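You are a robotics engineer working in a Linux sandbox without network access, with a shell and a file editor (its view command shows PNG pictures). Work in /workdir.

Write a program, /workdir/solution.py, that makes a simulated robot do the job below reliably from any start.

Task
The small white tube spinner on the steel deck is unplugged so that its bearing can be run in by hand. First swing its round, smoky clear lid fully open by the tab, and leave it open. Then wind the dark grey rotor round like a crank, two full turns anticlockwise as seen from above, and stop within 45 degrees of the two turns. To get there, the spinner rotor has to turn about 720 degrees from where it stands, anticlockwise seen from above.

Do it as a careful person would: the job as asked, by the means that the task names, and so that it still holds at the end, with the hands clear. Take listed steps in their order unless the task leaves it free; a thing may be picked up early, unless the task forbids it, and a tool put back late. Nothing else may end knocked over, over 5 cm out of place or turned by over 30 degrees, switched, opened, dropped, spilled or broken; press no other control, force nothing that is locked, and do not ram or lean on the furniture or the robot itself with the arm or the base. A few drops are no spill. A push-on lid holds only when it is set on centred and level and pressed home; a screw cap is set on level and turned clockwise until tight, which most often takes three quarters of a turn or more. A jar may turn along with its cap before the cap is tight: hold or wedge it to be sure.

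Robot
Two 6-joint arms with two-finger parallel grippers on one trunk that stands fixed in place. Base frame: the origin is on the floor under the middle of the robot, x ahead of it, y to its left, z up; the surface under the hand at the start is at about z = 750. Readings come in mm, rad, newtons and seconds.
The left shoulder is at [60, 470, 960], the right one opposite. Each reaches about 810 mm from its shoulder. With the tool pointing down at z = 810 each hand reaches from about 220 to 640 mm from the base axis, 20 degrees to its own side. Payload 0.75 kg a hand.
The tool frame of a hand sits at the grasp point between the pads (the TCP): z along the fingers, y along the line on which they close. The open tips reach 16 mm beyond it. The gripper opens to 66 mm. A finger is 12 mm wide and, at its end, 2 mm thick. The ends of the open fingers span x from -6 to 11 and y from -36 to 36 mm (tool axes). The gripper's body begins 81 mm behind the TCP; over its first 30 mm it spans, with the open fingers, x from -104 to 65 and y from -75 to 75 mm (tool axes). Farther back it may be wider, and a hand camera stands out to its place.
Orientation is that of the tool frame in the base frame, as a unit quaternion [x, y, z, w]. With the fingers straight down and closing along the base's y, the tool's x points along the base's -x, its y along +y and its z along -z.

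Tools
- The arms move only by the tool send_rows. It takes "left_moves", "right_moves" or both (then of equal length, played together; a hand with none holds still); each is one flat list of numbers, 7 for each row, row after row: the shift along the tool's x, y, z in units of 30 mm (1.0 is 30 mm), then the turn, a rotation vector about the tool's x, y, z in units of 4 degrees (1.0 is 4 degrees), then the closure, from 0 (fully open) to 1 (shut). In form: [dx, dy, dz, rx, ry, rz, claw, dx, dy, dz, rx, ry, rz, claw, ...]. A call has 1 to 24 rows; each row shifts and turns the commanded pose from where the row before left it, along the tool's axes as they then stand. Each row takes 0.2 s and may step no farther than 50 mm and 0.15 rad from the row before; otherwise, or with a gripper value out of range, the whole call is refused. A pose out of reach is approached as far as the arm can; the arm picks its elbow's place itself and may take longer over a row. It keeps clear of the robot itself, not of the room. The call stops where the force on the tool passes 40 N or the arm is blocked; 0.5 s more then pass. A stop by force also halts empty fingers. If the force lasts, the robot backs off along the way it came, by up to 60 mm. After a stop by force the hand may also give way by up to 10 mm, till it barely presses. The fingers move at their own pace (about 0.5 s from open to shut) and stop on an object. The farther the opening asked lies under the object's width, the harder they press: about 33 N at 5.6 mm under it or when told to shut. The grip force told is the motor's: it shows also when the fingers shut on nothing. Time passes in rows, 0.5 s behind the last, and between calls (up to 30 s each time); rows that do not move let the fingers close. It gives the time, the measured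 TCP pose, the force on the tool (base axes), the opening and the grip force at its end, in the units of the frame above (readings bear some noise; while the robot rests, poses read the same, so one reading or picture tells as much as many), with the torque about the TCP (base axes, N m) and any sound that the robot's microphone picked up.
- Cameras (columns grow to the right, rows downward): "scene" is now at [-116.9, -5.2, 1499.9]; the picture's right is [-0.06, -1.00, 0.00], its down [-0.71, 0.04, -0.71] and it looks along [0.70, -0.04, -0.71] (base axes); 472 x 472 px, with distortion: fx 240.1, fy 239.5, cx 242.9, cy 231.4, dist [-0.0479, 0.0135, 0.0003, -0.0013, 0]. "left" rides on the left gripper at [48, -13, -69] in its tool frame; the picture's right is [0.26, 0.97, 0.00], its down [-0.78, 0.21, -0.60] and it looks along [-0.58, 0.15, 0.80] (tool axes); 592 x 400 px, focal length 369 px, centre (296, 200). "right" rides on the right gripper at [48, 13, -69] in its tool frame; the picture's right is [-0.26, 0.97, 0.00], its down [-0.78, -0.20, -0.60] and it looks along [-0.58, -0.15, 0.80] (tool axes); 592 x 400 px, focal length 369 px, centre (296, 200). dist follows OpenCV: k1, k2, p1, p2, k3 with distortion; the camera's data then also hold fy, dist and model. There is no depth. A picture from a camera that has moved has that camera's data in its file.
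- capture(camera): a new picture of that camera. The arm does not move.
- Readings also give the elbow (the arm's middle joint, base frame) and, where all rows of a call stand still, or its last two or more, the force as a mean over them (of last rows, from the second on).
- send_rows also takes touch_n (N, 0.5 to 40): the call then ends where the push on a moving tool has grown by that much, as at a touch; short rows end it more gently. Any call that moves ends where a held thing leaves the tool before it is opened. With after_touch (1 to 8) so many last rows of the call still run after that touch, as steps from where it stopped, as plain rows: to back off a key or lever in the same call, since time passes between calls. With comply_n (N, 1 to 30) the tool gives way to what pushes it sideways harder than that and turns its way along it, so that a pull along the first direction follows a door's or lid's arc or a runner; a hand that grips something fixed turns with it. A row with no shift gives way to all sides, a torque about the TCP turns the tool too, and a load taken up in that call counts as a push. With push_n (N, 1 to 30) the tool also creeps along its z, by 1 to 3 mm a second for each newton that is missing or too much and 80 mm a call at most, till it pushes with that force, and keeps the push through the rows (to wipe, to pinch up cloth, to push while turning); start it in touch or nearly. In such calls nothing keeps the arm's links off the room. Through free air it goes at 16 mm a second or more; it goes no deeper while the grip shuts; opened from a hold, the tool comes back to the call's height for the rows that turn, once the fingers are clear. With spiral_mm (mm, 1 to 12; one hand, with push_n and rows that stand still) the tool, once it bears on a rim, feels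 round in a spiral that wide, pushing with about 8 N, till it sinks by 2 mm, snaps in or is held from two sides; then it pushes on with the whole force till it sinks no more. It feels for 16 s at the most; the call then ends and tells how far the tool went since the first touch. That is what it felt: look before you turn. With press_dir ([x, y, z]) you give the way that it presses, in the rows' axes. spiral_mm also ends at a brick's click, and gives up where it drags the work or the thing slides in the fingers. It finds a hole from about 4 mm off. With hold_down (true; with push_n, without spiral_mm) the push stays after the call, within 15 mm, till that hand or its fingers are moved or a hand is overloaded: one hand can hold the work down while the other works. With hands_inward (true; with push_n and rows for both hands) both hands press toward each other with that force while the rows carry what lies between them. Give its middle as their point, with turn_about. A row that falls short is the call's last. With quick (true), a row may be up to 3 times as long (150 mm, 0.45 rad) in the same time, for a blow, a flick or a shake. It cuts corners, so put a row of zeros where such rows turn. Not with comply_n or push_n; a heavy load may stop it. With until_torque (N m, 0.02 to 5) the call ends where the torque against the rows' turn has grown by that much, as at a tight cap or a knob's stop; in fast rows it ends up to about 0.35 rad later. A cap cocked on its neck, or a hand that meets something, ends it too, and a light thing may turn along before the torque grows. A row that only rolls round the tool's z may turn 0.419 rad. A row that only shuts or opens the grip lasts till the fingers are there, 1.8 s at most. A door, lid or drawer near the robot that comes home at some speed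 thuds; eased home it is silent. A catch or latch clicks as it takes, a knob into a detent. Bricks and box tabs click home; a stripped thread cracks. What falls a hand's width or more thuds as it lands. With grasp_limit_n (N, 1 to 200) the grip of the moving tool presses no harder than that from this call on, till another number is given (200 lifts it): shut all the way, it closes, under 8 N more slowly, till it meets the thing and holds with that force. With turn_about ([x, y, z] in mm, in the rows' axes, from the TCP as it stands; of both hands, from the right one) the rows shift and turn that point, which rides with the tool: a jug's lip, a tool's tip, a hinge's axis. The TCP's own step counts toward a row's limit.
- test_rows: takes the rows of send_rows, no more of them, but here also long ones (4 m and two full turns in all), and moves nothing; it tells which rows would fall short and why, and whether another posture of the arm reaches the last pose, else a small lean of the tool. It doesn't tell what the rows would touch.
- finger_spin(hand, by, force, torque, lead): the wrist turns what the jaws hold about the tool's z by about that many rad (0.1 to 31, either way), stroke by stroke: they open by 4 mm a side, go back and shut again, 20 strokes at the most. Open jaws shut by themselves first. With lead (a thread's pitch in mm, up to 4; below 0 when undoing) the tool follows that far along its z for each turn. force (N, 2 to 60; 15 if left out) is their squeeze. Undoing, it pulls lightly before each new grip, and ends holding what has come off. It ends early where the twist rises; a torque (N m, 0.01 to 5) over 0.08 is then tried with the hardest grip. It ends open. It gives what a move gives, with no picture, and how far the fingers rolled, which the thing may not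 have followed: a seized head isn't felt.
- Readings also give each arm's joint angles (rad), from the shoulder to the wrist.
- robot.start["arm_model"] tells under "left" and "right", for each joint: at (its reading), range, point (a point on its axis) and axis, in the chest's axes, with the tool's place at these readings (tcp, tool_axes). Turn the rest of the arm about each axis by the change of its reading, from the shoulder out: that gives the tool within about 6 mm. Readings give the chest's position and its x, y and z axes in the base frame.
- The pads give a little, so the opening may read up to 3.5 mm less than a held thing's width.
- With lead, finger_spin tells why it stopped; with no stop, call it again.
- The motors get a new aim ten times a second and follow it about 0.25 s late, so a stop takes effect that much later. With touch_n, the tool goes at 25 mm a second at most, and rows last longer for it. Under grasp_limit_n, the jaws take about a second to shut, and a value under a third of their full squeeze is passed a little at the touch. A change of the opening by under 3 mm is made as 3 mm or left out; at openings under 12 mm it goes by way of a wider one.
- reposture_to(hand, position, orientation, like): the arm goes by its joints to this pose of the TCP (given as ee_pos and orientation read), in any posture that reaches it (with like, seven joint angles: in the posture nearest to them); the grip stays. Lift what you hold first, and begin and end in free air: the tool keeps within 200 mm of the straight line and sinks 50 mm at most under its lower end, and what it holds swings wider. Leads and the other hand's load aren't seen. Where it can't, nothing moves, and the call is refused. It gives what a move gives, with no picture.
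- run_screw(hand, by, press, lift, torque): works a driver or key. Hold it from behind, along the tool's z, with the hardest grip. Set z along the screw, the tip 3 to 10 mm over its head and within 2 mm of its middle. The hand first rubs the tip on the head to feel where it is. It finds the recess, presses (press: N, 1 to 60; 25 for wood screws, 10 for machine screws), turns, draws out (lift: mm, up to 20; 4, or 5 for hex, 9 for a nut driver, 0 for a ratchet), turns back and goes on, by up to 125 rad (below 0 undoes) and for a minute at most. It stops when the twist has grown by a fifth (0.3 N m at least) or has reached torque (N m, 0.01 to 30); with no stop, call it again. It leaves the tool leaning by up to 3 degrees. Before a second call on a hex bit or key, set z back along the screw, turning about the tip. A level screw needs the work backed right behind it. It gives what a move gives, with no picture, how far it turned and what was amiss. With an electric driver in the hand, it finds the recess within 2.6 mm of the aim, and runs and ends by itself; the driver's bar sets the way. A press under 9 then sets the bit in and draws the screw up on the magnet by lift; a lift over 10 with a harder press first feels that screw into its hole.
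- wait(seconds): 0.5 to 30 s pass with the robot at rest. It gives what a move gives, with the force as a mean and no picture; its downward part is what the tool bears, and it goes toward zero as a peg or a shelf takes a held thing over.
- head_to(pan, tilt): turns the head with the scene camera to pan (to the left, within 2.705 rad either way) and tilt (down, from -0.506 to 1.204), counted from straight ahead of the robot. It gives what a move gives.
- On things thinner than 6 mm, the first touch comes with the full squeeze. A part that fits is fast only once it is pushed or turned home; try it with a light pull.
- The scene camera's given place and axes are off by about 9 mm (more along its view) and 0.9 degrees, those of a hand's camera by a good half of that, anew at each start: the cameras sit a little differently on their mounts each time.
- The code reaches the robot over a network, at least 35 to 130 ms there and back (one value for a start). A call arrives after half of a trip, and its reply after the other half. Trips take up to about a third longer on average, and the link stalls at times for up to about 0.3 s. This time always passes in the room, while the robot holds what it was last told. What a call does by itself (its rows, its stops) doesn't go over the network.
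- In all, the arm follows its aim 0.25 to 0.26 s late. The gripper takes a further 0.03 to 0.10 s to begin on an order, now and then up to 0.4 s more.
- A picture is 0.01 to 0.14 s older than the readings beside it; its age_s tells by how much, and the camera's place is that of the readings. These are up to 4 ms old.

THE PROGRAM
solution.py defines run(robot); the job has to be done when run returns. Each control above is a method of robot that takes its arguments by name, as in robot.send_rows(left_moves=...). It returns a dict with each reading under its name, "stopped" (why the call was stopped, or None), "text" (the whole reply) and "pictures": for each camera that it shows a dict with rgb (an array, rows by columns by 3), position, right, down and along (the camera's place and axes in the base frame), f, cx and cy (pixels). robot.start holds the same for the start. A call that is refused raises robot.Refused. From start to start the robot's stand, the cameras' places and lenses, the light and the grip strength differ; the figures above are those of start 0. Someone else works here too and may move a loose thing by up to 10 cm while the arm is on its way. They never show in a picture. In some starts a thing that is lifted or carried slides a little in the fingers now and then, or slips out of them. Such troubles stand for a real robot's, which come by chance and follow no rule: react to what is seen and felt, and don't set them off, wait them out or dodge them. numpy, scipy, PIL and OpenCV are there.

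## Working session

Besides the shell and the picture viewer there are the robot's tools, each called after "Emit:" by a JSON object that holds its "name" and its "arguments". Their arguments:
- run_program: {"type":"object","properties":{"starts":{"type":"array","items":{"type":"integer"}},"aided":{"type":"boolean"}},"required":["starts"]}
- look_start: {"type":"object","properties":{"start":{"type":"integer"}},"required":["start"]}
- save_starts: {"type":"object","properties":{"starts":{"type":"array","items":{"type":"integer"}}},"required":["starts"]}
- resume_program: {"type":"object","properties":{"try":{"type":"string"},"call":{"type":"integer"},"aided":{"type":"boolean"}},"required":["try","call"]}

Start 0 reads:
t: 0.0
left_ee_pos: [309.4, 173.0, 1063.8]
left_orientation: [0.0, 1.0, 0.005, -0.003]
left_wrist_force: [0.3, -0.4, -0.2]
left_torque: [-0.02, 0.02, -0.04]
left_finger_gap: 66.0
left_grasp_force: 0.1
left_joint angles: [0.871, 0.105, 0.0, 1.428, 0.0, 1.623, 0.871]
left_elbow: [118.0, 400.9, 1251.8]
right_ee_pos: [278.3, -82.1, 1063.8]
right_orientation: [0.0, 1.0, -0.005, -0.003]
right_wrist_force: [0.5, -0.1, 1.4]
right_torque: [-0.01, 0.03, 0.01]
right_finger_gap: 66.0
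right_grasp_force: 0.1
right_joint angles: [1.058, 0.316, 0.0, 1.133, 0.0, 1.705, 1.056]
right_elbow: [133.2, -340.0, 1227.0]
chest position: [-0.1, 0.0, 959.9]
chest axes: [[1.0, -0.0002, 0.0], [0.0002, 1.0, 0.0], [0.0, 0.0, 1.0]]
head pan, tilt: [-0.058, 0.787]
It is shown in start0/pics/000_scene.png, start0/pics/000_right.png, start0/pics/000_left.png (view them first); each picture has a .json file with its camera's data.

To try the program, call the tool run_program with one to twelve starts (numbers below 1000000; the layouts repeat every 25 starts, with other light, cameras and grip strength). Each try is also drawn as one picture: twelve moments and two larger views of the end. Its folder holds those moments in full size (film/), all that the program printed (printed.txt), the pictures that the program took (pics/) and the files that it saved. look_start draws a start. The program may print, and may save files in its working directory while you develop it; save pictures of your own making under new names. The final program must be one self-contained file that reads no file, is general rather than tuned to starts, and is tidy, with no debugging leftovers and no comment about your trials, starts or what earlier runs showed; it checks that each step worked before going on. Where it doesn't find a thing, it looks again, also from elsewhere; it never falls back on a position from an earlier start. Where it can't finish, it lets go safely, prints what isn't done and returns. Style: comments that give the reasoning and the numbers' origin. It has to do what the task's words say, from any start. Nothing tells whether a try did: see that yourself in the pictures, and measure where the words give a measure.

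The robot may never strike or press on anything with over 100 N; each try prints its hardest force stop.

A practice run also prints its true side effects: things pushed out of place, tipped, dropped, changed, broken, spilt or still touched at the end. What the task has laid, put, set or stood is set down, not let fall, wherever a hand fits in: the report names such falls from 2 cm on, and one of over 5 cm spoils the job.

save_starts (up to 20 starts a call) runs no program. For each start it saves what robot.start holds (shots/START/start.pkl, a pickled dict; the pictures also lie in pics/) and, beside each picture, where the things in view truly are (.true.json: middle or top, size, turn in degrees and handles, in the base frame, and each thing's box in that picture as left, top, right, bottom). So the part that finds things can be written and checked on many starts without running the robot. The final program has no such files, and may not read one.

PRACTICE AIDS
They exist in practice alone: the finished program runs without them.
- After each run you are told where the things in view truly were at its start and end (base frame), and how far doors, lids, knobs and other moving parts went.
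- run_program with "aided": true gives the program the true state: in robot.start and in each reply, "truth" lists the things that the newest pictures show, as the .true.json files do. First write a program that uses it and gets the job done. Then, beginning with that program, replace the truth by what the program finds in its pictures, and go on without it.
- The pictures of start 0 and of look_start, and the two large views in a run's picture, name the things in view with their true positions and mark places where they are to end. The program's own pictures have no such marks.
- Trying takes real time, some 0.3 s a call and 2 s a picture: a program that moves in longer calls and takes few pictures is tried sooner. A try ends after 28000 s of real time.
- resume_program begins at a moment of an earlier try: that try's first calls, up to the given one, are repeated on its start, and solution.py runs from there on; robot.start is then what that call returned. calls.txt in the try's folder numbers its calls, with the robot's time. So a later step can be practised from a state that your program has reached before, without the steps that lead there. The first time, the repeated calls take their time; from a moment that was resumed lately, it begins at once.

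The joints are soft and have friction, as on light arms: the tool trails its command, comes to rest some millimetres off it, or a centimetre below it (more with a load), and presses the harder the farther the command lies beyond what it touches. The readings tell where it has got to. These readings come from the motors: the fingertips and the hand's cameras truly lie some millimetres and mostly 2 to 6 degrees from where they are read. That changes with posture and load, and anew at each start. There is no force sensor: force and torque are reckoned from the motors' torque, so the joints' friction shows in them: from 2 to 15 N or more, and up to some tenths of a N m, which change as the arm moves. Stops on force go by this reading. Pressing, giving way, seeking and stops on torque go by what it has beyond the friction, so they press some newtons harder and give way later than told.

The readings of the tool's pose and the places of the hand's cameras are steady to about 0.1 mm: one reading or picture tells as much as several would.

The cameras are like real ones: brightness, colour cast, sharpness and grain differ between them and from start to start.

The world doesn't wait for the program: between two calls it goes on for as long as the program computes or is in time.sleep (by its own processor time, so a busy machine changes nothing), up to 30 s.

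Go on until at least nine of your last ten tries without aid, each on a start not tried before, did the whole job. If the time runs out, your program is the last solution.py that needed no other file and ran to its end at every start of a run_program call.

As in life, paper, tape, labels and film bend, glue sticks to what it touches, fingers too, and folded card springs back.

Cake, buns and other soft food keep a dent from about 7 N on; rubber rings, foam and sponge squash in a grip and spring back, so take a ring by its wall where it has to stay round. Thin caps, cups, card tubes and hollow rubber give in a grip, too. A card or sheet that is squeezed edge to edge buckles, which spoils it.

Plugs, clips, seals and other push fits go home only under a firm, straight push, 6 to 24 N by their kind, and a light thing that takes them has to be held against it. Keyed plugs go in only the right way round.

```bash
cd /workdir; ls -laR . | head -50; cat start0/pics/*.json; python3 -c "import sys, numpy, scipy, cv2, PIL; print(sys.version, numpy.__version__, scipy.__version__, cv2.__version__)"; nproc
```

```text
.:
total 16
drwxr-xr-x  4 agent agent 4096 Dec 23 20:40 .
drwxr-xr-x 22 root  root  4096 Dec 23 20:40 ..
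drwxr-xr-x  2 agent agent 4096 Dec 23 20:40 pics
drwxr-xr-x  3 agent agent 4096 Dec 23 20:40 start0

./pics:
total 8
drwxr-xr-x 2 agent agent 4096 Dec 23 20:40 .
drwxr-xr-x 4 agent agent 4096 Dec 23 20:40 ..

./start0:
total 12
drwxr-xr-x 3 agent agent 4096 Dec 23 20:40 .
drwxr-xr-x 4 agent agent 4096 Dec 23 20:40 ..
drwxr-xr-x 2 agent agent 4096 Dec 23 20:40 pics

./start0/pics:
total 868
drwxr-xr-x 2 agent agent   4096 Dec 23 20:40 .
drwxr-xr-x 3 agent agent   4096 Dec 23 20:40 ..
-rw-r--r-- 1 agent agent    194 Jan  1  1970 000_left.json
-rw-r--r-- 1 agent agent 302765 Jan  1  1970 000_left.png
-rw-r--r-- 1 agent agent    198 Jan  1  1970 000_right.json
-rw-r--r-- 1 agent agent 286351 Jan  1  1970 000_right.png
-rw-r--r-- 1 agent agent    273 Jan  1  1970 000_scene.json
-rw-r--r-- 1 agent agent 277485 Jan  1  1970 000_scene.png
{"position": [262.6, 160.6, 1133.0], "right": [-0.2549, 0.9669, 0.012], "down": [0.7802, 0.1984, 0.5932], "along": [0.5713, 0.1605, -0.805], "f": 368.8, "cx": 296.0, "cy": 200.0, "age_s": 0.037}{"position": [230.8, -68.1, 1133.4], "right": [0.2558, 0.9666, -0.0109], "down": [0.7788, -0.1994, 0.5949], "along": [0.5728, -0.1607, -0.8037], "f": 368.8, "cx": 296.0, "cy": 200.0, "age_s": 0.018}{"position": [-116.9, -5.2, 1499.9], "right": [-0.0579, -0.9983, 0.0], "down": [-0.707, 0.041, -0.706], "along": [0.7049, -0.0409, -0.7082], "f": 240.1, "cx": 242.9, "cy": 231.4, "fy": 239.5, "dist": [-0.0479, 0.0135, 0.0003, -0.0013, 0], "model": "radial", "age_s": 0.022}3.13.15 (main, Aug  5 2026, 12:25:43) [GCC 15.3.0] 2.3.5 1.16.1 4.12.0
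2
```

View /workdir/start0/pics/000_scene.png

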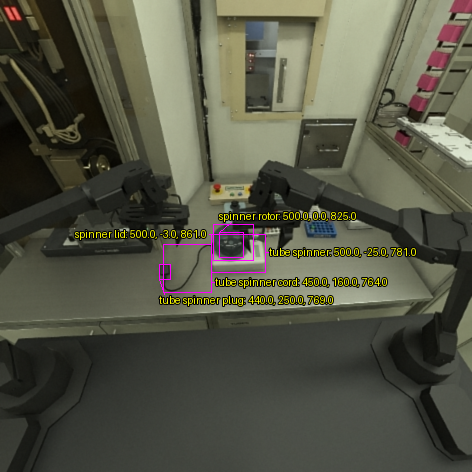

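View /workdir/start0/pics/000_right.png

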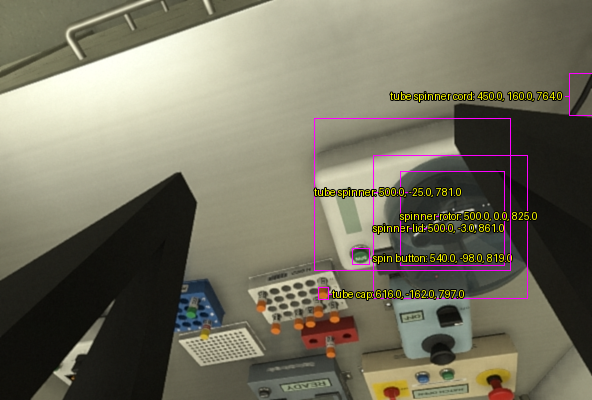

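View /workdir/start0/pics/000_left.png

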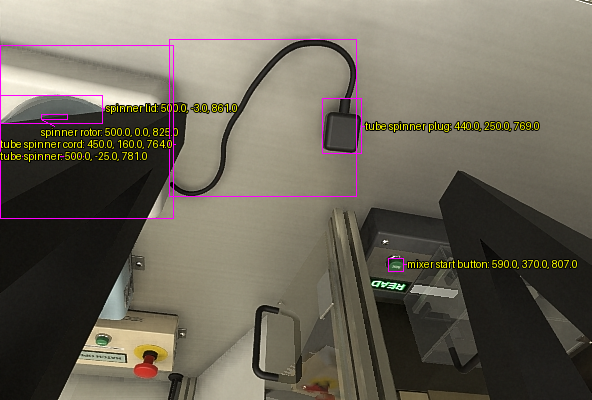

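Emit:
{"name": "save_starts", "arguments": {"starts": [0,1,2,3,4,5,6,7,8,9,10,11,12,13,14,15,16,17,18,19]}}

```text
shots/0: start.pkl, pics/000_scene.true.json, pics/000_right.true.json, pics/000_left.true.json
shots/1: start.pkl, pics/000_scene.true.json, pics/000_right.true.json, pics/000_left.true.json
shots/2: start.pkl, pics/000_scene.true.json, pics/000_right.true.json, pics/000_left.true.json
shots/3: start.pkl, pics/000_scene.true.json, pics/000_right.true.json, pics/000_left.true.json
shots/4: start.pkl, pics/000_scene.true.json, pics/000_right.true.json, pics/000_left.true.json
shots/5: start.pkl, pics/000_scene.true.json, pics/000_right.true.json, pics/000_left.true.json
shots/6: start.pkl, pics/000_scene.true.json, pics/000_right.true.json, pics/000_left.true.json
shots/7: start.pkl, pics/000_scene.true.json, pics/000_right.true.json, pics/000_left.true.json
shots/8: start.pkl, pics/000_scene.true.json, pics/000_right.true.json, pics/000_left.true.json
shots/9: start.pkl, pics/000_scene.true.json, pics/000_right.true.json, pics/000_left.true.json
shots/10: start.pkl, pics/000_scene.true.json, pics/000_right.true.json, pics/000_left.true.json
shots/11: start.pkl, pics/000_scene.true.json, pics/000_right.true.json, pics/000_left.true.json
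shots/12: start.pkl, pics/000_scene.true.json, pics/000_right.true.json, pics/000_left.true.json
shots/13: start.pkl, pics/000_scene.true.json, pics/000_right.true.json, pics/000_left.true.json
shots/14: start.pkl, pics/000_scene.true.json, pics/000_right.true.json, pics/000_left.true.json
shots/15: start.pkl, pics/000_scene.true.json, pics/000_right.true.json, pics/000_left.true.json
shots/16: start.pkl, pics/000_scene.true.json, pics/000_right.true.json, pics/000_left.true.json
shots/17: start.pkl, pics/000_scene.true.json, pics/000_right.true.json, pics/000_left.true.json
shots/18: start.pkl, pics/000_scene.true.json, pics/000_right.true.json, pics/000_left.true.json
shots/19: start.pkl, pics/000_scene.true.json, pics/000_right.true.json, pics/000_left.true.json
```

```bash
cd /workdir; ls shots/0 shots/0/pics; cat shots/0/pics/000_scene.true.json; echo; cat shots/0/pics/000_right.true.json; echo; python3 -c "
import pickle
d=pickle.load(open('shots/0/start.pkl','rb'))
for k,v in d.items():
    if k=='pictures':
        for c,p in v.items():
            print(c,{a:(b if a!='rgb' else b.shape) for a,b in p.items()})
    else: print(k,repr(v))
"
```

```text
shots/0:
pics
start.pkl

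shots/0/pics:
000_left.json
000_left.png
000_left.true.json
000_right.json
000_right.png
000_right.true.json
000_scene.json
000_scene.png
000_scene.true.json
{"time_s": 0.0, "things": [{"name": "spinner lid", "centre": [500.0, -3.0, 861.0], "handles": [[500.0, -74.0, 872.0]], "moves": "turns", "axis": [-1.0, 0.0, 0.0], "pivot": [500.0, 68.0, 816.0], "now": -0.0, "shut_open": [0.0, 105.0], "box": [213, 224, 253, 260]}, {"name": "spinner rotor", "centre": [500.0, 0.0, 825.0], "moves": "turns", "axis": [0.0, 0.0, 1.0], "pivot": [500.0, 0.0, 812.0], "now": 0.0, "shut_open": [0.0, 360.0], "box": [219, 232, 243, 257]}, {"name": "tube spinner plug", "centre": [440.0, 250.0, 769.0], "size": [36.0, 40.0, 43.0], "yaw": -84.0, "tilt": 29, "foot_top_z": [741.0, 798.0], "box": [159, 264, 170, 279]}, {"name": "tube spinner cord", "centre": [450.0, 160.0, 764.0], "corners": [[569.0, 102.0, 756.0], [389.0, 250.0, 756.0], [359.0, 208.0, 756.0], [550.0, 77.0, 768.0]], "top_z": 776.0, "box": [163, 244, 211, 292]}, {"name": "spin button", "centre": [540.0, -98.0, 819.0], "handles": [[540.0, -98.0, 822.0]], "moves": "slides", "axis": [0.0, 0.0, -1.0], "now": -0.0, "shut_open": [0.0, 3.0]}, {"name": "tube spinner", "centre": [500.0, -25.0, 781.0], "size": [200.0, 150.0, 62.0], "yaw": -90.0, "tilt": 0, "foot_top_z": [750.0, 812.0], "box": [211, 234, 265, 272]}, {"name": "mixer start button", "centre": [590.0, 370.0, 807.0], "handles": [[590.0, 370.0, 810.0]], "moves": "slides", "axis": [0.0, 0.0, -1.0], "now": -0.0, "shut_open": [0.0, 3.0]}, {"name": "tube cap", "centre": [616.0, -162.0, 797.0], "size": [14.0, 14.0, 10.0], "yaw": -112.0, "tilt": 0, "foot_top_z": [792.0, 802.0]}]}
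{"time_s": 0.0, "things": [{"name": "spinner lid", "centre": [500.0, -3.0, 861.0], "handles": [[500.0, -74.0, 872.0]], "moves": "turns", "axis": [-1.0, 0.0, 0.0], "pivot": [500.0, 68.0, 816.0], "now": -0.0, "shut_open": [0.0, 105.0], "box": [373, 155, 527, 298]}, {"name": "spinner rotor", "centre": [500.0, 0.0, 825.0], "moves": "turns", "axis": [0.0, 0.0, 1.0], "pivot": [500.0, 0.0, 812.0], "now": 0.0, "shut_open": [0.0, 360.0], "box": [400, 171, 504, 265]}, {"name": "tube spinner plug", "centre": [440.0, 250.0, 769.0], "size": [36.0, 40.0, 43.0], "yaw": -84.0, "tilt": 29, "foot_top_z": [741.0, 798.0]}, {"name": "tube spinner cord", "centre": [450.0, 160.0, 764.0], "corners": [[569.0, 102.0, 756.0], [389.0, 250.0, 756.0], [359.0, 208.0, 756.0], [550.0, 77.0, 768.0]], "top_z": 776.0, "box": [569, 73, 592, 115]}, {"name": "spin button", "centre": [540.0, -98.0, 819.0], "handles": [[540.0, -98.0, 822.0]], "moves": "slides", "axis": [0.0, 0.0, -1.0], "now": -0.0, "shut_open": [0.0, 3.0], "box": [352, 248, 369, 264]}, {"name": "tube spinner", "centre": [500.0, -25.0, 781.0], "size": [200.0, 150.0, 62.0], "yaw": -90.0, "tilt": 0, "foot_top_z": [750.0, 812.0], "box": [314, 118, 510, 270]}, {"name": "mixer start button", "centre": [590.0, 370.0, 807.0], "handles": [[590.0, 370.0, 810.0]], "moves": "slides", "axis": [0.0, 0.0, -1.0], "now": -0.0, "shut_open": [0.0, 3.0]}, {"name": "tube cap", "centre": [616.0, -162.0, 797.0], "size": [14.0, 14.0, 10.0], "yaw": -112.0, "tilt": 0, "foot_top_z": [792.0, 802.0], "box": [318, 287, 328, 299]}]}
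stopped None
text 't: 0.0\nleft_ee_pos: [309.4, 173.0, 1063.8]\nleft_orientation: [0.0, 1.0, 0.005, -0.003]\nleft_wrist_force: [0.3, -0.4, -0.2]\nleft_torque: [-0.02, 0.02, -0.04]\nleft_finger_gap: 66.0\nleft_grasp_force: 0.1\nleft_joint angles: [0.871, 0.105, 0.0, 1.428, 0.0, 1.623, 0.871]\nleft_elbow: [118.0, 400.9, 1251.8]\nright_ee_pos: [278.3, -82.1, 1063.8]\nright_orientation: [0.0, 1.0, -0.005, -0.003]\nright_wrist_force: [0.5, -0.1, 1.4]\nright_torque: [-0.01, 0.03, 0.01]\nright_finger_gap: 66.0\nright_grasp_force: 0.1\nright_joint angles: [1.058, 0.316, 0.0, 1.133, 0.0, 1.705, 1.056]\nright_elbow: [133.2, -340.0, 1227.0]\nchest position: [-0.1, 0.0, 959.9]\nchest axes: [[1.0, -0.0002, 0.0], [0.0002, 1.0, 0.0], [0.0, 0.0, 1.0]]\nhead pan, tilt: [-0.058, 0.787]'
t 0.0
left_ee_pos [309.4, 173.0, 1063.8]
left_orientation [0.0, 1.0, 0.005, -0.003]
left_wrist_force [0.3, -0.4, -0.2]
left_torque [-0.02, 0.02, -0.04]
left_finger_gap 66.0
left_grasp_force 0.1
left_joint angles [0.871, 0.105, 0.0, 1.428, 0.0, 1.623, 0.871]
left_elbow [118.0, 400.9, 1251.8]
right_ee_pos [278.3, -82.1, 1063.8]
right_orientation [0.0, 1.0, -0.005, -0.003]
right_wrist_force [0.5, -0.1, 1.4]
right_torque [-0.01, 0.03, 0.01]
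right_finger_gap 66.0
right_grasp_force 0.1
right_joint angles [1.058, 0.316, 0.0, 1.133, 0.0, 1.705, 1.056]
right_elbow [133.2, -340.0, 1227.0]
chest position [-0.1, 0.0, 959.9]
chest axes [[1.0, -0.0002, 0.0], [0.0002, 1.0, 0.0], [0.0, 0.0, 1.0]]
head pan, tilt [-0.058, 0.787]
scene {'position': array([-116.9,   -5.2, 1499.9]), 'right': array([-0.0579, -0.9983,  0.    ]), 'down': array([-0.707,  0.041, -0.706]), 'along': array([ 0.7049, -0.0409, -0.7082]), 'f': 240.1, 'cx': 242.9, 'cy': 231.4, 'fy': 239.5, 'dist': array([-0.0479,  0.0135,  0.0003, -0.0013,  0.    ]), 'model': 'radial', 'age_s': 0.022, 'rgb': (472, 472, 3)}
right {'position': array([ 230.8,  -68.1, 1133.4]), 'right': array([ 0.2558,  0.9666, -0.0109]), 'down': array([ 0.7788, -0.1994,  0.5949]), 'along': array([ 0.5728, -0.1607, -0.8037]), 'f': 368.8, 'cx': 296.0, 'cy': 200.0, 'age_s': 0.018, 'rgb': (400, 592, 3)}
left {'position': array([ 262.6,  160.6, 1133. ]), 'right': array([-0.2549,  0.9669,  0.012 ]), 'down': array([0.7802, 0.1984, 0.5932]), 'along': array([ 0.5713,  0.1605, -0.805 ]), 'f': 368.8, 'cx': 296.0, 'cy': 200.0, 'age_s': 0.037, 'rgb': (400, 592, 3)}
arm_model {'left': {'at': [0.87179, 0.10472, 0.0, 1.42785, -0.00017, 1.62228, 0.87057], 'range': [[-3.05433, 3.05433], [-1.81514, 1.22173], [0.0, 0.0], [0.03491, 3.10669], [-3.05433, 3.05433], [-1.8326, 2.19911], [-3.05433, 3.05433]], 'point': [[60.0, 470.0, -48.0], [60.0, 470.0, 0.0], [60.0, 470.0, 0.0], [118.3, 400.7, 292.1], [246.9, 247.7, 299.8], [311.2, 171.2, 303.6], [310.3, 172.3, 198.9]], 'axis': [[0.0, 0.0, -1.0], [0.7654, 0.6435, 0.0], [0.0, 0.0, 0.0], [0.7654, 0.6435, 0.0], [-0.643, 0.7649, -0.0383], [0.7654, 0.6435, 0.0003], [0.0083, -0.0103, 0.9999]], 'slides': [False, False, False, False, False, False, False], 'tcp': [309.6, 173.3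, 103.9], 'tool_axes': [[-1.0, 0.0003, 0.0075], [0.0004, 0.9999, 0.0103], [-0.0075, 0.0103, -0.9999]]}, 'right': {'at': [1.05819, 0.31521, 0.0, 1.13272, 0.00035, 1.70554, 1.05627], 'range': [[-3.05433, 3.05433], [-1.81514, 1.22173], [0.0, 0.0], [0.03491, 3.10669], [-3.05433, 3.05433], [-1.8326, 2.19911], [-3.05433, 3.05433]], 'point': [[60.0, -470.0, -48.1], [60.0, -470.0, 0.0], [60.0, -470.0, 0.0], [133.4, -339.6, 266.8], [230.7, -166.7, 291.3], [279.4, -80.2, 303.5], [278.8, -81.2, 198.8]], 'axis': [[0.0, 0.0, 1.0], [-0.8714, 0.4905, 0.0], [0.0, 0.0, 0.0], [-0.8714, 0.4905, 0.0], [0.4868, 0.8649, 0.1226], [-0.8715, 0.4905, 0.0003], [-0.0061, -0.0102, -0.9999]], 'slides': [False, False, False, False, False, False, False], 'tcp': [278.3, -82.2, 103.8], 'tool_axes': [[-1.0, -0.0011, 0.0053], [-0.0011, 0.9999, -0.0102], [-0.0053, -0.0102, -0.9999]]}}
```

Emit:
{"name": "save_starts", "arguments": {"starts": [20,21,22,23,24]}}

```text
shots/20: start.pkl, pics/000_scene.true.json, pics/000_right.true.json, pics/000_left.true.json
shots/21: start.pkl, pics/000_scene.true.json, pics/000_right.true.json, pics/000_left.true.json
shots/22: start.pkl, pics/000_scene.true.json, pics/000_right.true.json, pics/000_left.true.json
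shots/23: start.pkl, pics/000_scene.true.json, pics/000_right.true.json, pics/000_left.true.json
shots/24: start.pkl, pics/000_scene.true.json, pics/000_right.true.json, pics/000_left.true.json
```

```bash
cd /workdir; python3 -c "
import json,pickle
for s in range(25):
    t=json.load(open(f'shots/{s}/pics/000_scene.true.json'))
    d=pickle.load(open(f'shots/{s}/start.pkl','rb'))
    T={x['name']:x for x in t['things']}
    L=T['spinner lid'];R=T['spinner rotor'];B=T['tube spinner']
    print(s,'lid',L['centre'],L['handles'],L['axis'],L['pivot'],L['shut_open'],'| rot',R['centre'],R['pivot'],R['now'],R.get('handles'),'| body',B['centre'],B['size'],B['yaw'], d['left_ee_pos'],d['right_ee_pos'], d['head pan, tilt'], [n for n in T if 'spin' not in n])
"
python3 -c "
from PIL import Image
W=Image.new('RGB',(5*400,5*400))
for s in range(25):
    im=Image.open(f'/workdir/shots/{s}/pics/000_scene.png').resize((400,400))
    W.paste(im,((s%5)*400,(s//5)*400))
W.save('/workdir/all_scene.png')
"
```

```text
0 lid [500.0, -3.0, 861.0] [[500.0, -74.0, 872.0]] [-1.0, 0.0, 0.0] [500.0, 68.0, 816.0] [0.0, 105.0] | rot [500.0, 0.0, 825.0] [500.0, 0.0, 812.0] 0.0 None | body [500.0, -25.0, 781.0] [200.0, 150.0, 62.0] -90.0 [309.4, 173.0, 1063.8] [278.3, -82.1, 1063.8] [-0.058, 0.787] ['mixer start button', 'tube cap']
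1 lid [450.0, 97.0, 861.0] [[450.0, 26.0, 872.0]] [-1.0, 0.0, 0.0] [450.0, 168.0, 816.0] [0.0, 105.0] | rot [450.0, 100.0, 825.0] [450.0, 100.0, 812.0] 0.0 None | body [450.0, 75.0, 781.0] [200.0, 150.0, 62.0] -90.0 [284.9, 211.1, 1136.6] [285.3, -49.1, 1062.9] [-0.016, 0.979] ['tube cap', 'sample tube']
2 lid [450.0, 47.0, 861.0] [[450.0, -24.0, 872.0]] [-1.0, 0.0, 0.0] [450.0, 118.0, 816.0] [0.0, 105.0] | rot [450.0, 50.0, 825.0] [450.0, 50.0, 812.0] 0.0 None | body [450.0, 25.0, 781.0] [200.0, 150.0, 62.0] -90.0 [285.6, 209.7, 1156.9] [285.9, -45.8, 1063.0] [0.265, 0.848] ['tube cap', 'sample tube', 'vortexer mode dial']
3 lid [500.0, -3.0, 861.0] [[500.0, -74.0, 872.0]] [-1.0, 0.0, 0.0] [500.0, 68.0, 816.0] [0.0, 105.0] | rot [500.0, 0.0, 825.0] [500.0, 0.0, 812.0] 0.0 None | body [500.0, -25.0, 781.0] [200.0, 150.0, 62.0] -90.0 [268.3, 111.1, 1063.9] [267.2, -111.5, 1064.3] [0.11, 0.805] ['tube cap']
4 lid [450.0, 97.0, 861.0] [[450.0, 26.0, 872.0]] [-1.0, 0.0, 0.0] [450.0, 168.0, 816.0] [0.0, 105.0] | rot [450.0, 100.0, 825.0] [450.0, 100.0, 812.0] 0.0 None | body [450.0, 75.0, 781.0] [200.0, 150.0, 62.0] -90.0 [320.7, 269.4, 1114.2] [288.0, -32.0, 1063.0] [0.108, 0.944] ['tube cap', 'sample tube', 'mixer start button']
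5 lid [450.0, 47.0, 861.0] [[450.0, -24.0, 872.0]] [-1.0, 0.0, 0.0] [450.0, 118.0, 816.0] [0.0, 105.0] | rot [450.0, 50.0, 825.0] [450.0, 50.0, 812.0] 0.0 None | body [450.0, 25.0, 781.0] [200.0, 150.0, 62.0] -90.0 [258.4, 132.2, 1120.0] [283.6, -60.3, 1063.7] [-0.066, 0.977] ['tube cap', 'sample tube', 'vortexer mode dial']
6 lid [500.0, -3.0, 861.0] [[500.0, -74.0, 872.0]] [-1.0, 0.0, 0.0] [500.0, 68.0, 816.0] [0.0, 105.0] | rot [500.0, 0.0, 825.0] [500.0, 0.0, 812.0] 0.0 None | body [500.0, -25.0, 781.0] [200.0, 150.0, 62.0] -90.0 [271.8, 100.9, 1085.0] [275.1, -92.8, 1063.8] [0.035, 0.777] ['tube cap']
7 lid [450.0, 97.0, 861.0] [[450.0, 26.0, 872.0]] [-1.0, 0.0, 0.0] [450.0, 168.0, 816.0] [0.0, 105.0] | rot [450.0, 100.0, 825.0] [450.0, 100.0, 812.0] 0.0 None | body [450.0, 75.0, 781.0] [200.0, 150.0, 62.0] -90.0 [353.8, 222.3, 1064.0] [289.4, -21.0, 1062.3] [0.26, 1.012] ['tube cap', 'vortexer mode dial', 'sample tube']
8 lid [450.0, 47.0, 861.0] [[450.0, -24.0, 872.0]] [-1.0, 0.0, 0.0] [450.0, 118.0, 816.0] [0.0, 105.0] | rot [450.0, 50.0, 825.0] [450.0, 50.0, 812.0] 0.0 None | body [450.0, 25.0, 781.0] [200.0, 150.0, 62.0] -90.0 [352.1, 227.4, 1064.3] [274.7, -94.0, 1063.9] [-0.079, 0.92] ['tube cap', 'sample tube', 'mixer platform hood', 'vortexer mode dial']
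9 lid [450.0, 97.0, 861.0] [[450.0, 26.0, 872.0]] [-1.0, 0.0, 0.0] [450.0, 168.0, 816.0] [0.0, 105.0] | rot [450.0, 100.0, 825.0] [450.0, 100.0, 812.0] 0.0 None | body [450.0, 75.0, 781.0] [200.0, 150.0, 62.0] -90.0 [344.9, 300.0, 1065.2] [289.8, -16.2, 1062.4] [0.236, 0.716] ['mixer start button', 'tube cap', 'mixer platform hood', 'sample tube', 'vortexer mode dial']
10 lid [450.0, 47.0, 861.0] [[450.0, -24.0, 872.0]] [-1.0, 0.0, 0.0] [450.0, 118.0, 816.0] [0.0, 105.0] | rot [450.0, 50.0, 825.0] [450.0, 50.0, 812.0] 0.0 None | body [450.0, 25.0, 781.0] [200.0, 150.0, 62.0] -90.0 [296.4, 194.2, 1116.2] [281.8, -66.8, 1063.3] [0.286, 0.663] ['tube cap', 'sample tube', 'vortexer mode dial']
11 lid [450.0, 47.0, 861.0] [[450.0, -24.0, 872.0]] [-1.0, 0.0, 0.0] [450.0, 118.0, 816.0] [0.0, 105.0] | rot [450.0, 50.0, 825.0] [450.0, 50.0, 812.0] 0.0 None | body [450.0, 25.0, 781.0] [200.0, 150.0, 62.0] -90.0 [311.5, 169.6, 1095.4] [282.7, -64.3, 1062.8] [0.058, 0.764] ['tube cap', 'sample tube', 'mixer start button', 'vortexer mode dial']
12 lid [450.0, 47.0, 861.0] [[450.0, -24.0, 872.0]] [-1.0, 0.0, 0.0] [450.0, 118.0, 816.0] [0.0, 105.0] | rot [450.0, 50.0, 825.0] [450.0, 50.0, 812.0] 0.0 None | body [450.0, 25.0, 781.0] [200.0, 150.0, 62.0] -90.0 [346.3, 235.6, 1064.4] [275.5, -89.8, 1063.8] [0.349, 0.728] ['mixer start button', 'mixer platform hood', 'tube cap', 'sample tube', 'vortexer mode dial', 'mixer platform']
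13 lid [450.0, 47.0, 861.0] [[450.0, -24.0, 872.0]] [-1.0, 0.0, 0.0] [450.0, 118.0, 816.0] [0.0, 105.0] | rot [450.0, 50.0, 825.0] [450.0, 50.0, 812.0] 0.0 None | body [450.0, 25.0, 781.0] [200.0, 150.0, 62.0] -90.0 [308.1, 174.9, 1089.3] [276.8, -86.6, 1063.7] [0.113, 0.873] ['tube cap', 'sample tube', 'vortexer mode dial']
14 lid [450.0, 47.0, 861.0] [[450.0, -24.0, 872.0]] [-1.0, 0.0, 0.0] [450.0, 118.0, 816.0] [0.0, 105.0] | rot [450.0, 50.0, 825.0] [450.0, 50.0, 812.0] 0.0 None | body [450.0, 25.0, 781.0] [200.0, 150.0, 62.0] -90.0 [295.7, 195.4, 1099.9] [284.3, -58.4, 1063.0] [0.192, 0.88] ['tube cap', 'sample tube', 'vortexer mode dial']
15 lid [450.0, 47.0, 861.0] [[450.0, -24.0, 872.0]] [-1.0, 0.0, 0.0] [450.0, 118.0, 816.0] [0.0, 105.0] | rot [450.0, 50.0, 825.0] [450.0, 50.0, 812.0] 0.0 None | body [450.0, 25.0, 781.0] [200.0, 150.0, 62.0] -90.0 [395.0, 298.8, 1065.4] [283.8, -58.7, 1062.7] [0.339, 1.011] ['mixer start button', 'mixer platform hood', 'belt pulley', 'mixer platform', 'tube cap', 'sample tube', 'vortexer mode dial', 'clear guard door']
16 lid [450.0, 47.0, 861.0] [[450.0, -24.0, 872.0]] [-1.0, 0.0, 0.0] [450.0, 118.0, 816.0] [0.0, 105.0] | rot [450.0, 50.0, 825.0] [450.0, 50.0, 812.0] 0.0 None | body [450.0, 25.0, 781.0] [200.0, 150.0, 62.0] -90.0 [314.0, 163.3, 1064.5] [281.5, -68.2, 1063.9] [-0.075, 0.819] ['tube cap', 'sample tube', 'vortexer mode dial']
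17 lid [450.0, 47.0, 861.0] [[450.0, -24.0, 872.0]] [-1.0, 0.0, 0.0] [450.0, 118.0, 816.0] [0.0, 105.0] | rot [450.0, 50.0, 825.0] [450.0, 50.0, 812.0] 0.0 None | body [450.0, 25.0, 781.0] [200.0, 150.0, 62.0] -90.0 [303.1, 184.2, 1108.9] [275.9, -89.3, 1063.2] [0.171, 0.761] ['tube cap', 'sample tube']
18 lid [450.0, 47.0, 861.0] [[450.0, -24.0, 872.0]] [-1.0, 0.0, 0.0] [450.0, 118.0, 816.0] [0.0, 105.0] | rot [450.0, 50.0, 825.0] [450.0, 50.0, 812.0] 0.0 None | body [450.0, 25.0, 781.0] [200.0, 150.0, 62.0] -90.0 [305.6, 179.8, 1088.6] [275.4, -90.8, 1063.6] [-0.101, 0.819] ['tube cap', 'sample tube', 'vortexer mode dial']
19 lid [450.0, 47.0, 861.0] [[450.0, -24.0, 872.0]] [-1.0, 0.0, 0.0] [450.0, 118.0, 816.0] [0.0, 105.0] | rot [450.0, 50.0, 825.0] [450.0, 50.0, 812.0] 0.0 None | body [450.0, 25.0, 781.0] [200.0, 150.0, 62.0] -90.0 [297.7, 191.9, 1105.1] [282.8, -63.4, 1063.6] [0.07, 0.939] ['tube cap', 'sample tube', 'vortexer mode dial']
20 lid [450.0, 47.0, 861.0] [[450.0, -24.0, 872.0]] [-1.0, 0.0, 0.0] [450.0, 118.0, 816.0] [0.0, 105.0] | rot [450.0, 50.0, 825.0] [450.0, 50.0, 812.0] 0.0 None | body [450.0, 25.0, 781.0] [200.0, 150.0, 62.0] -90.0 [333.5, 252.7, 1113.4] [281.2, -71.0, 1063.8] [0.248, 0.67] ['tube cap', 'mixer start button', 'sample tube', 'mixer platform hood', 'clear guard door']
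21 lid [450.0, 47.0, 861.0] [[450.0, -24.0, 872.0]] [-1.0, 0.0, 0.0] [450.0, 118.0, 816.0] [0.0, 105.0] | rot [450.0, 50.0, 825.0] [450.0, 50.0, 812.0] 0.0 None | body [450.0, 25.0, 781.0] [200.0, 150.0, 62.0] -90.0 [306.6, 177.6, 1064.6] [278.5, -81.3, 1064.0] [0.122, 1.04] ['tube cap', 'sample tube', 'mixer start button', 'vortexer mode dial']
22 lid [450.0, 47.0, 861.0] [[450.0, -24.0, 872.0]] [-1.0, 0.0, 0.0] [450.0, 118.0, 816.0] [0.0, 105.0] | rot [450.0, 50.0, 825.0] [450.0, 50.0, 812.0] 0.0 None | body [450.0, 25.0, 781.0] [200.0, 150.0, 62.0] -90.0 [314.2, 164.7, 1064.2] [282.4, -65.4, 1062.9] [-0.08, 0.707] ['tube cap', 'sample tube', 'vortexer mode dial', 'mixer start button']
23 lid [450.0, 47.0, 861.0] [[450.0, -24.0, 872.0]] [-1.0, 0.0, 0.0] [450.0, 118.0, 816.0] [0.0, 105.0] | rot [450.0, 50.0, 825.0] [450.0, 50.0, 812.0] 0.0 None | body [450.0, 25.0, 781.0] [200.0, 150.0, 62.0] -90.0 [318.3, 156.7, 1064.1] [281.7, -68.4, 1062.5] [0.234, 0.843] ['tube cap', 'sample tube', 'vortexer mode dial']
24 lid [450.0, 47.0, 861.0] [[450.0, -24.0, 872.0]] [-1.0, 0.0, 0.0] [450.0, 118.0, 816.0] [0.0, 105.0] | rot [450.0, 50.0, 825.0] [450.0, 50.0, 812.0] 0.0 None | body [450.0, 25.0, 781.0] [200.0, 150.0, 62.0] -90.0 [360.7, 263.8, 1097.0] [285.8, -48.9, 1063.2] [0.201, 0.892] ['mixer start button', 'tube cap', 'mixer platform hood', 'sample tube', 'belt pulley', 'vortexer mode dial']
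```

View /workdir/all_scene.png

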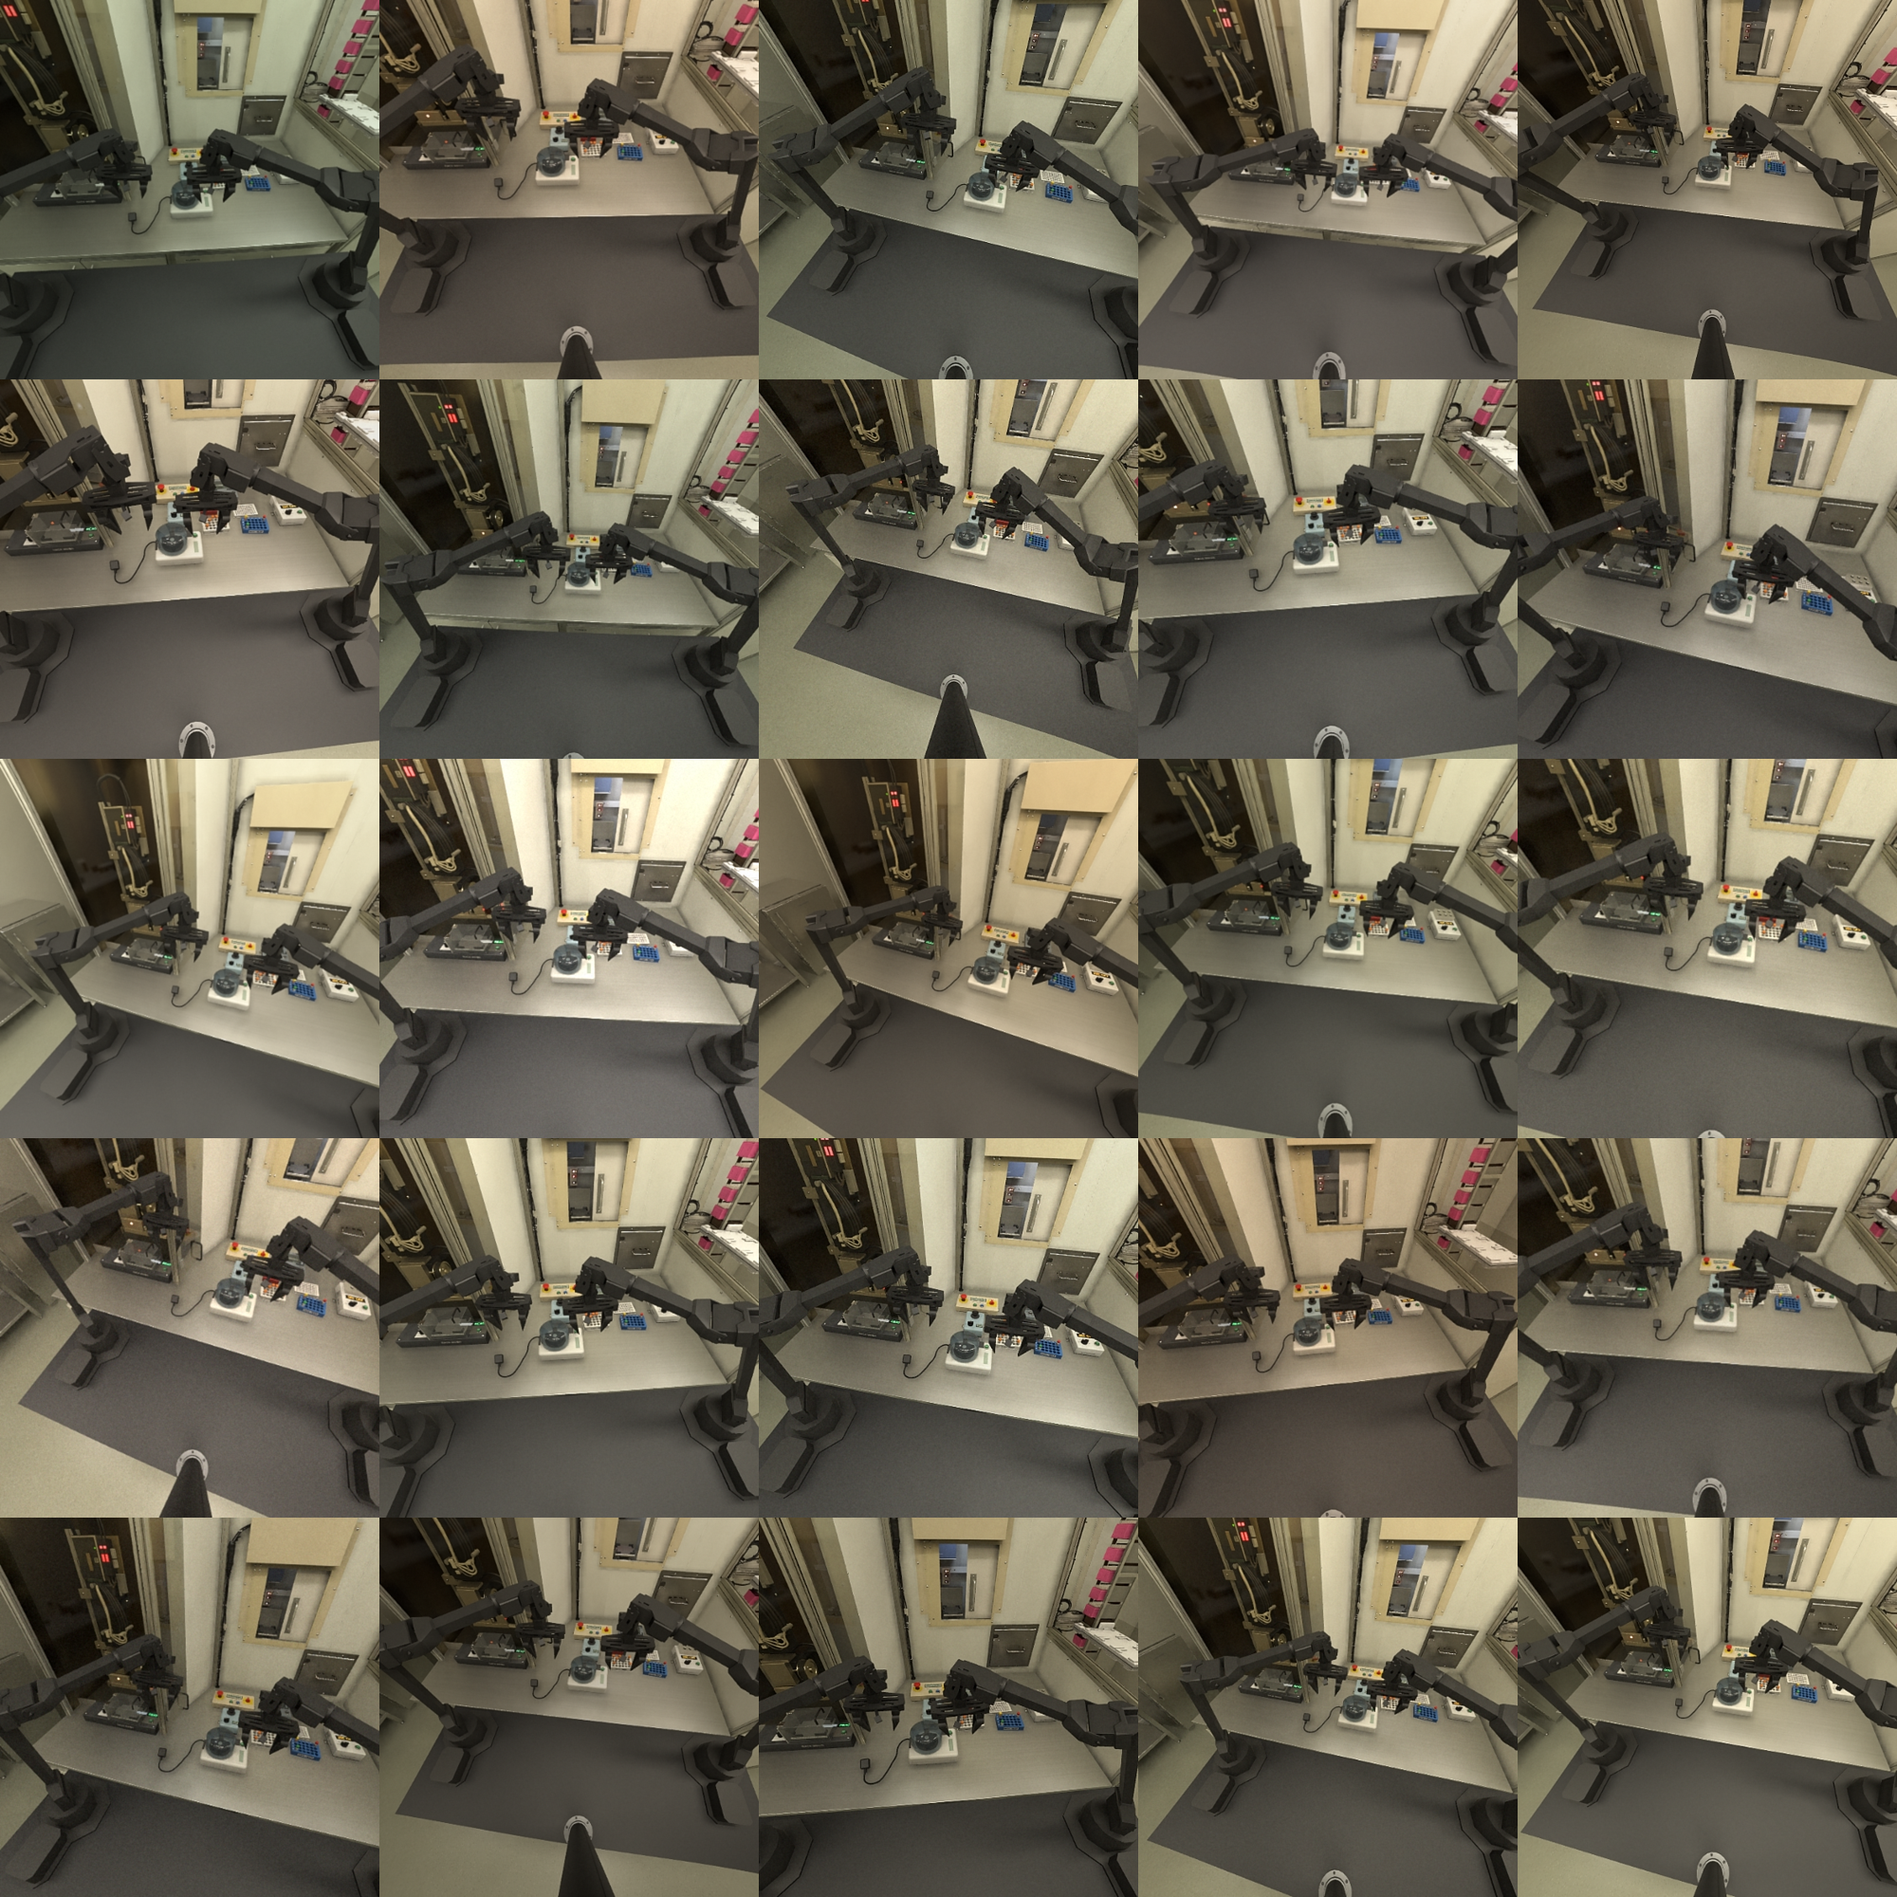

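```bash
cd /workdir; python3 -c "
from PIL import Image
W=Image.new('RGB',(3*592,4*400))
for i,s in enumerate([0,1,2,3,5,8]):
    for j,c in enumerate(['right','left']):
        im=Image.open(f'/workdir/shots/{s}/pics/000_{c}.png')
        k=i*2+j
        W.paste(im,((k%3)*592,(k//3)*400))
W.save('/workdir/all_hand.png')
im=Image.open('/workdir/shots/0/pics/000_right.png').crop((290,90,560,330)).resize((1080,960),Image.BICUBIC); im.save('z.png')
"
```

```text
(no output)
```

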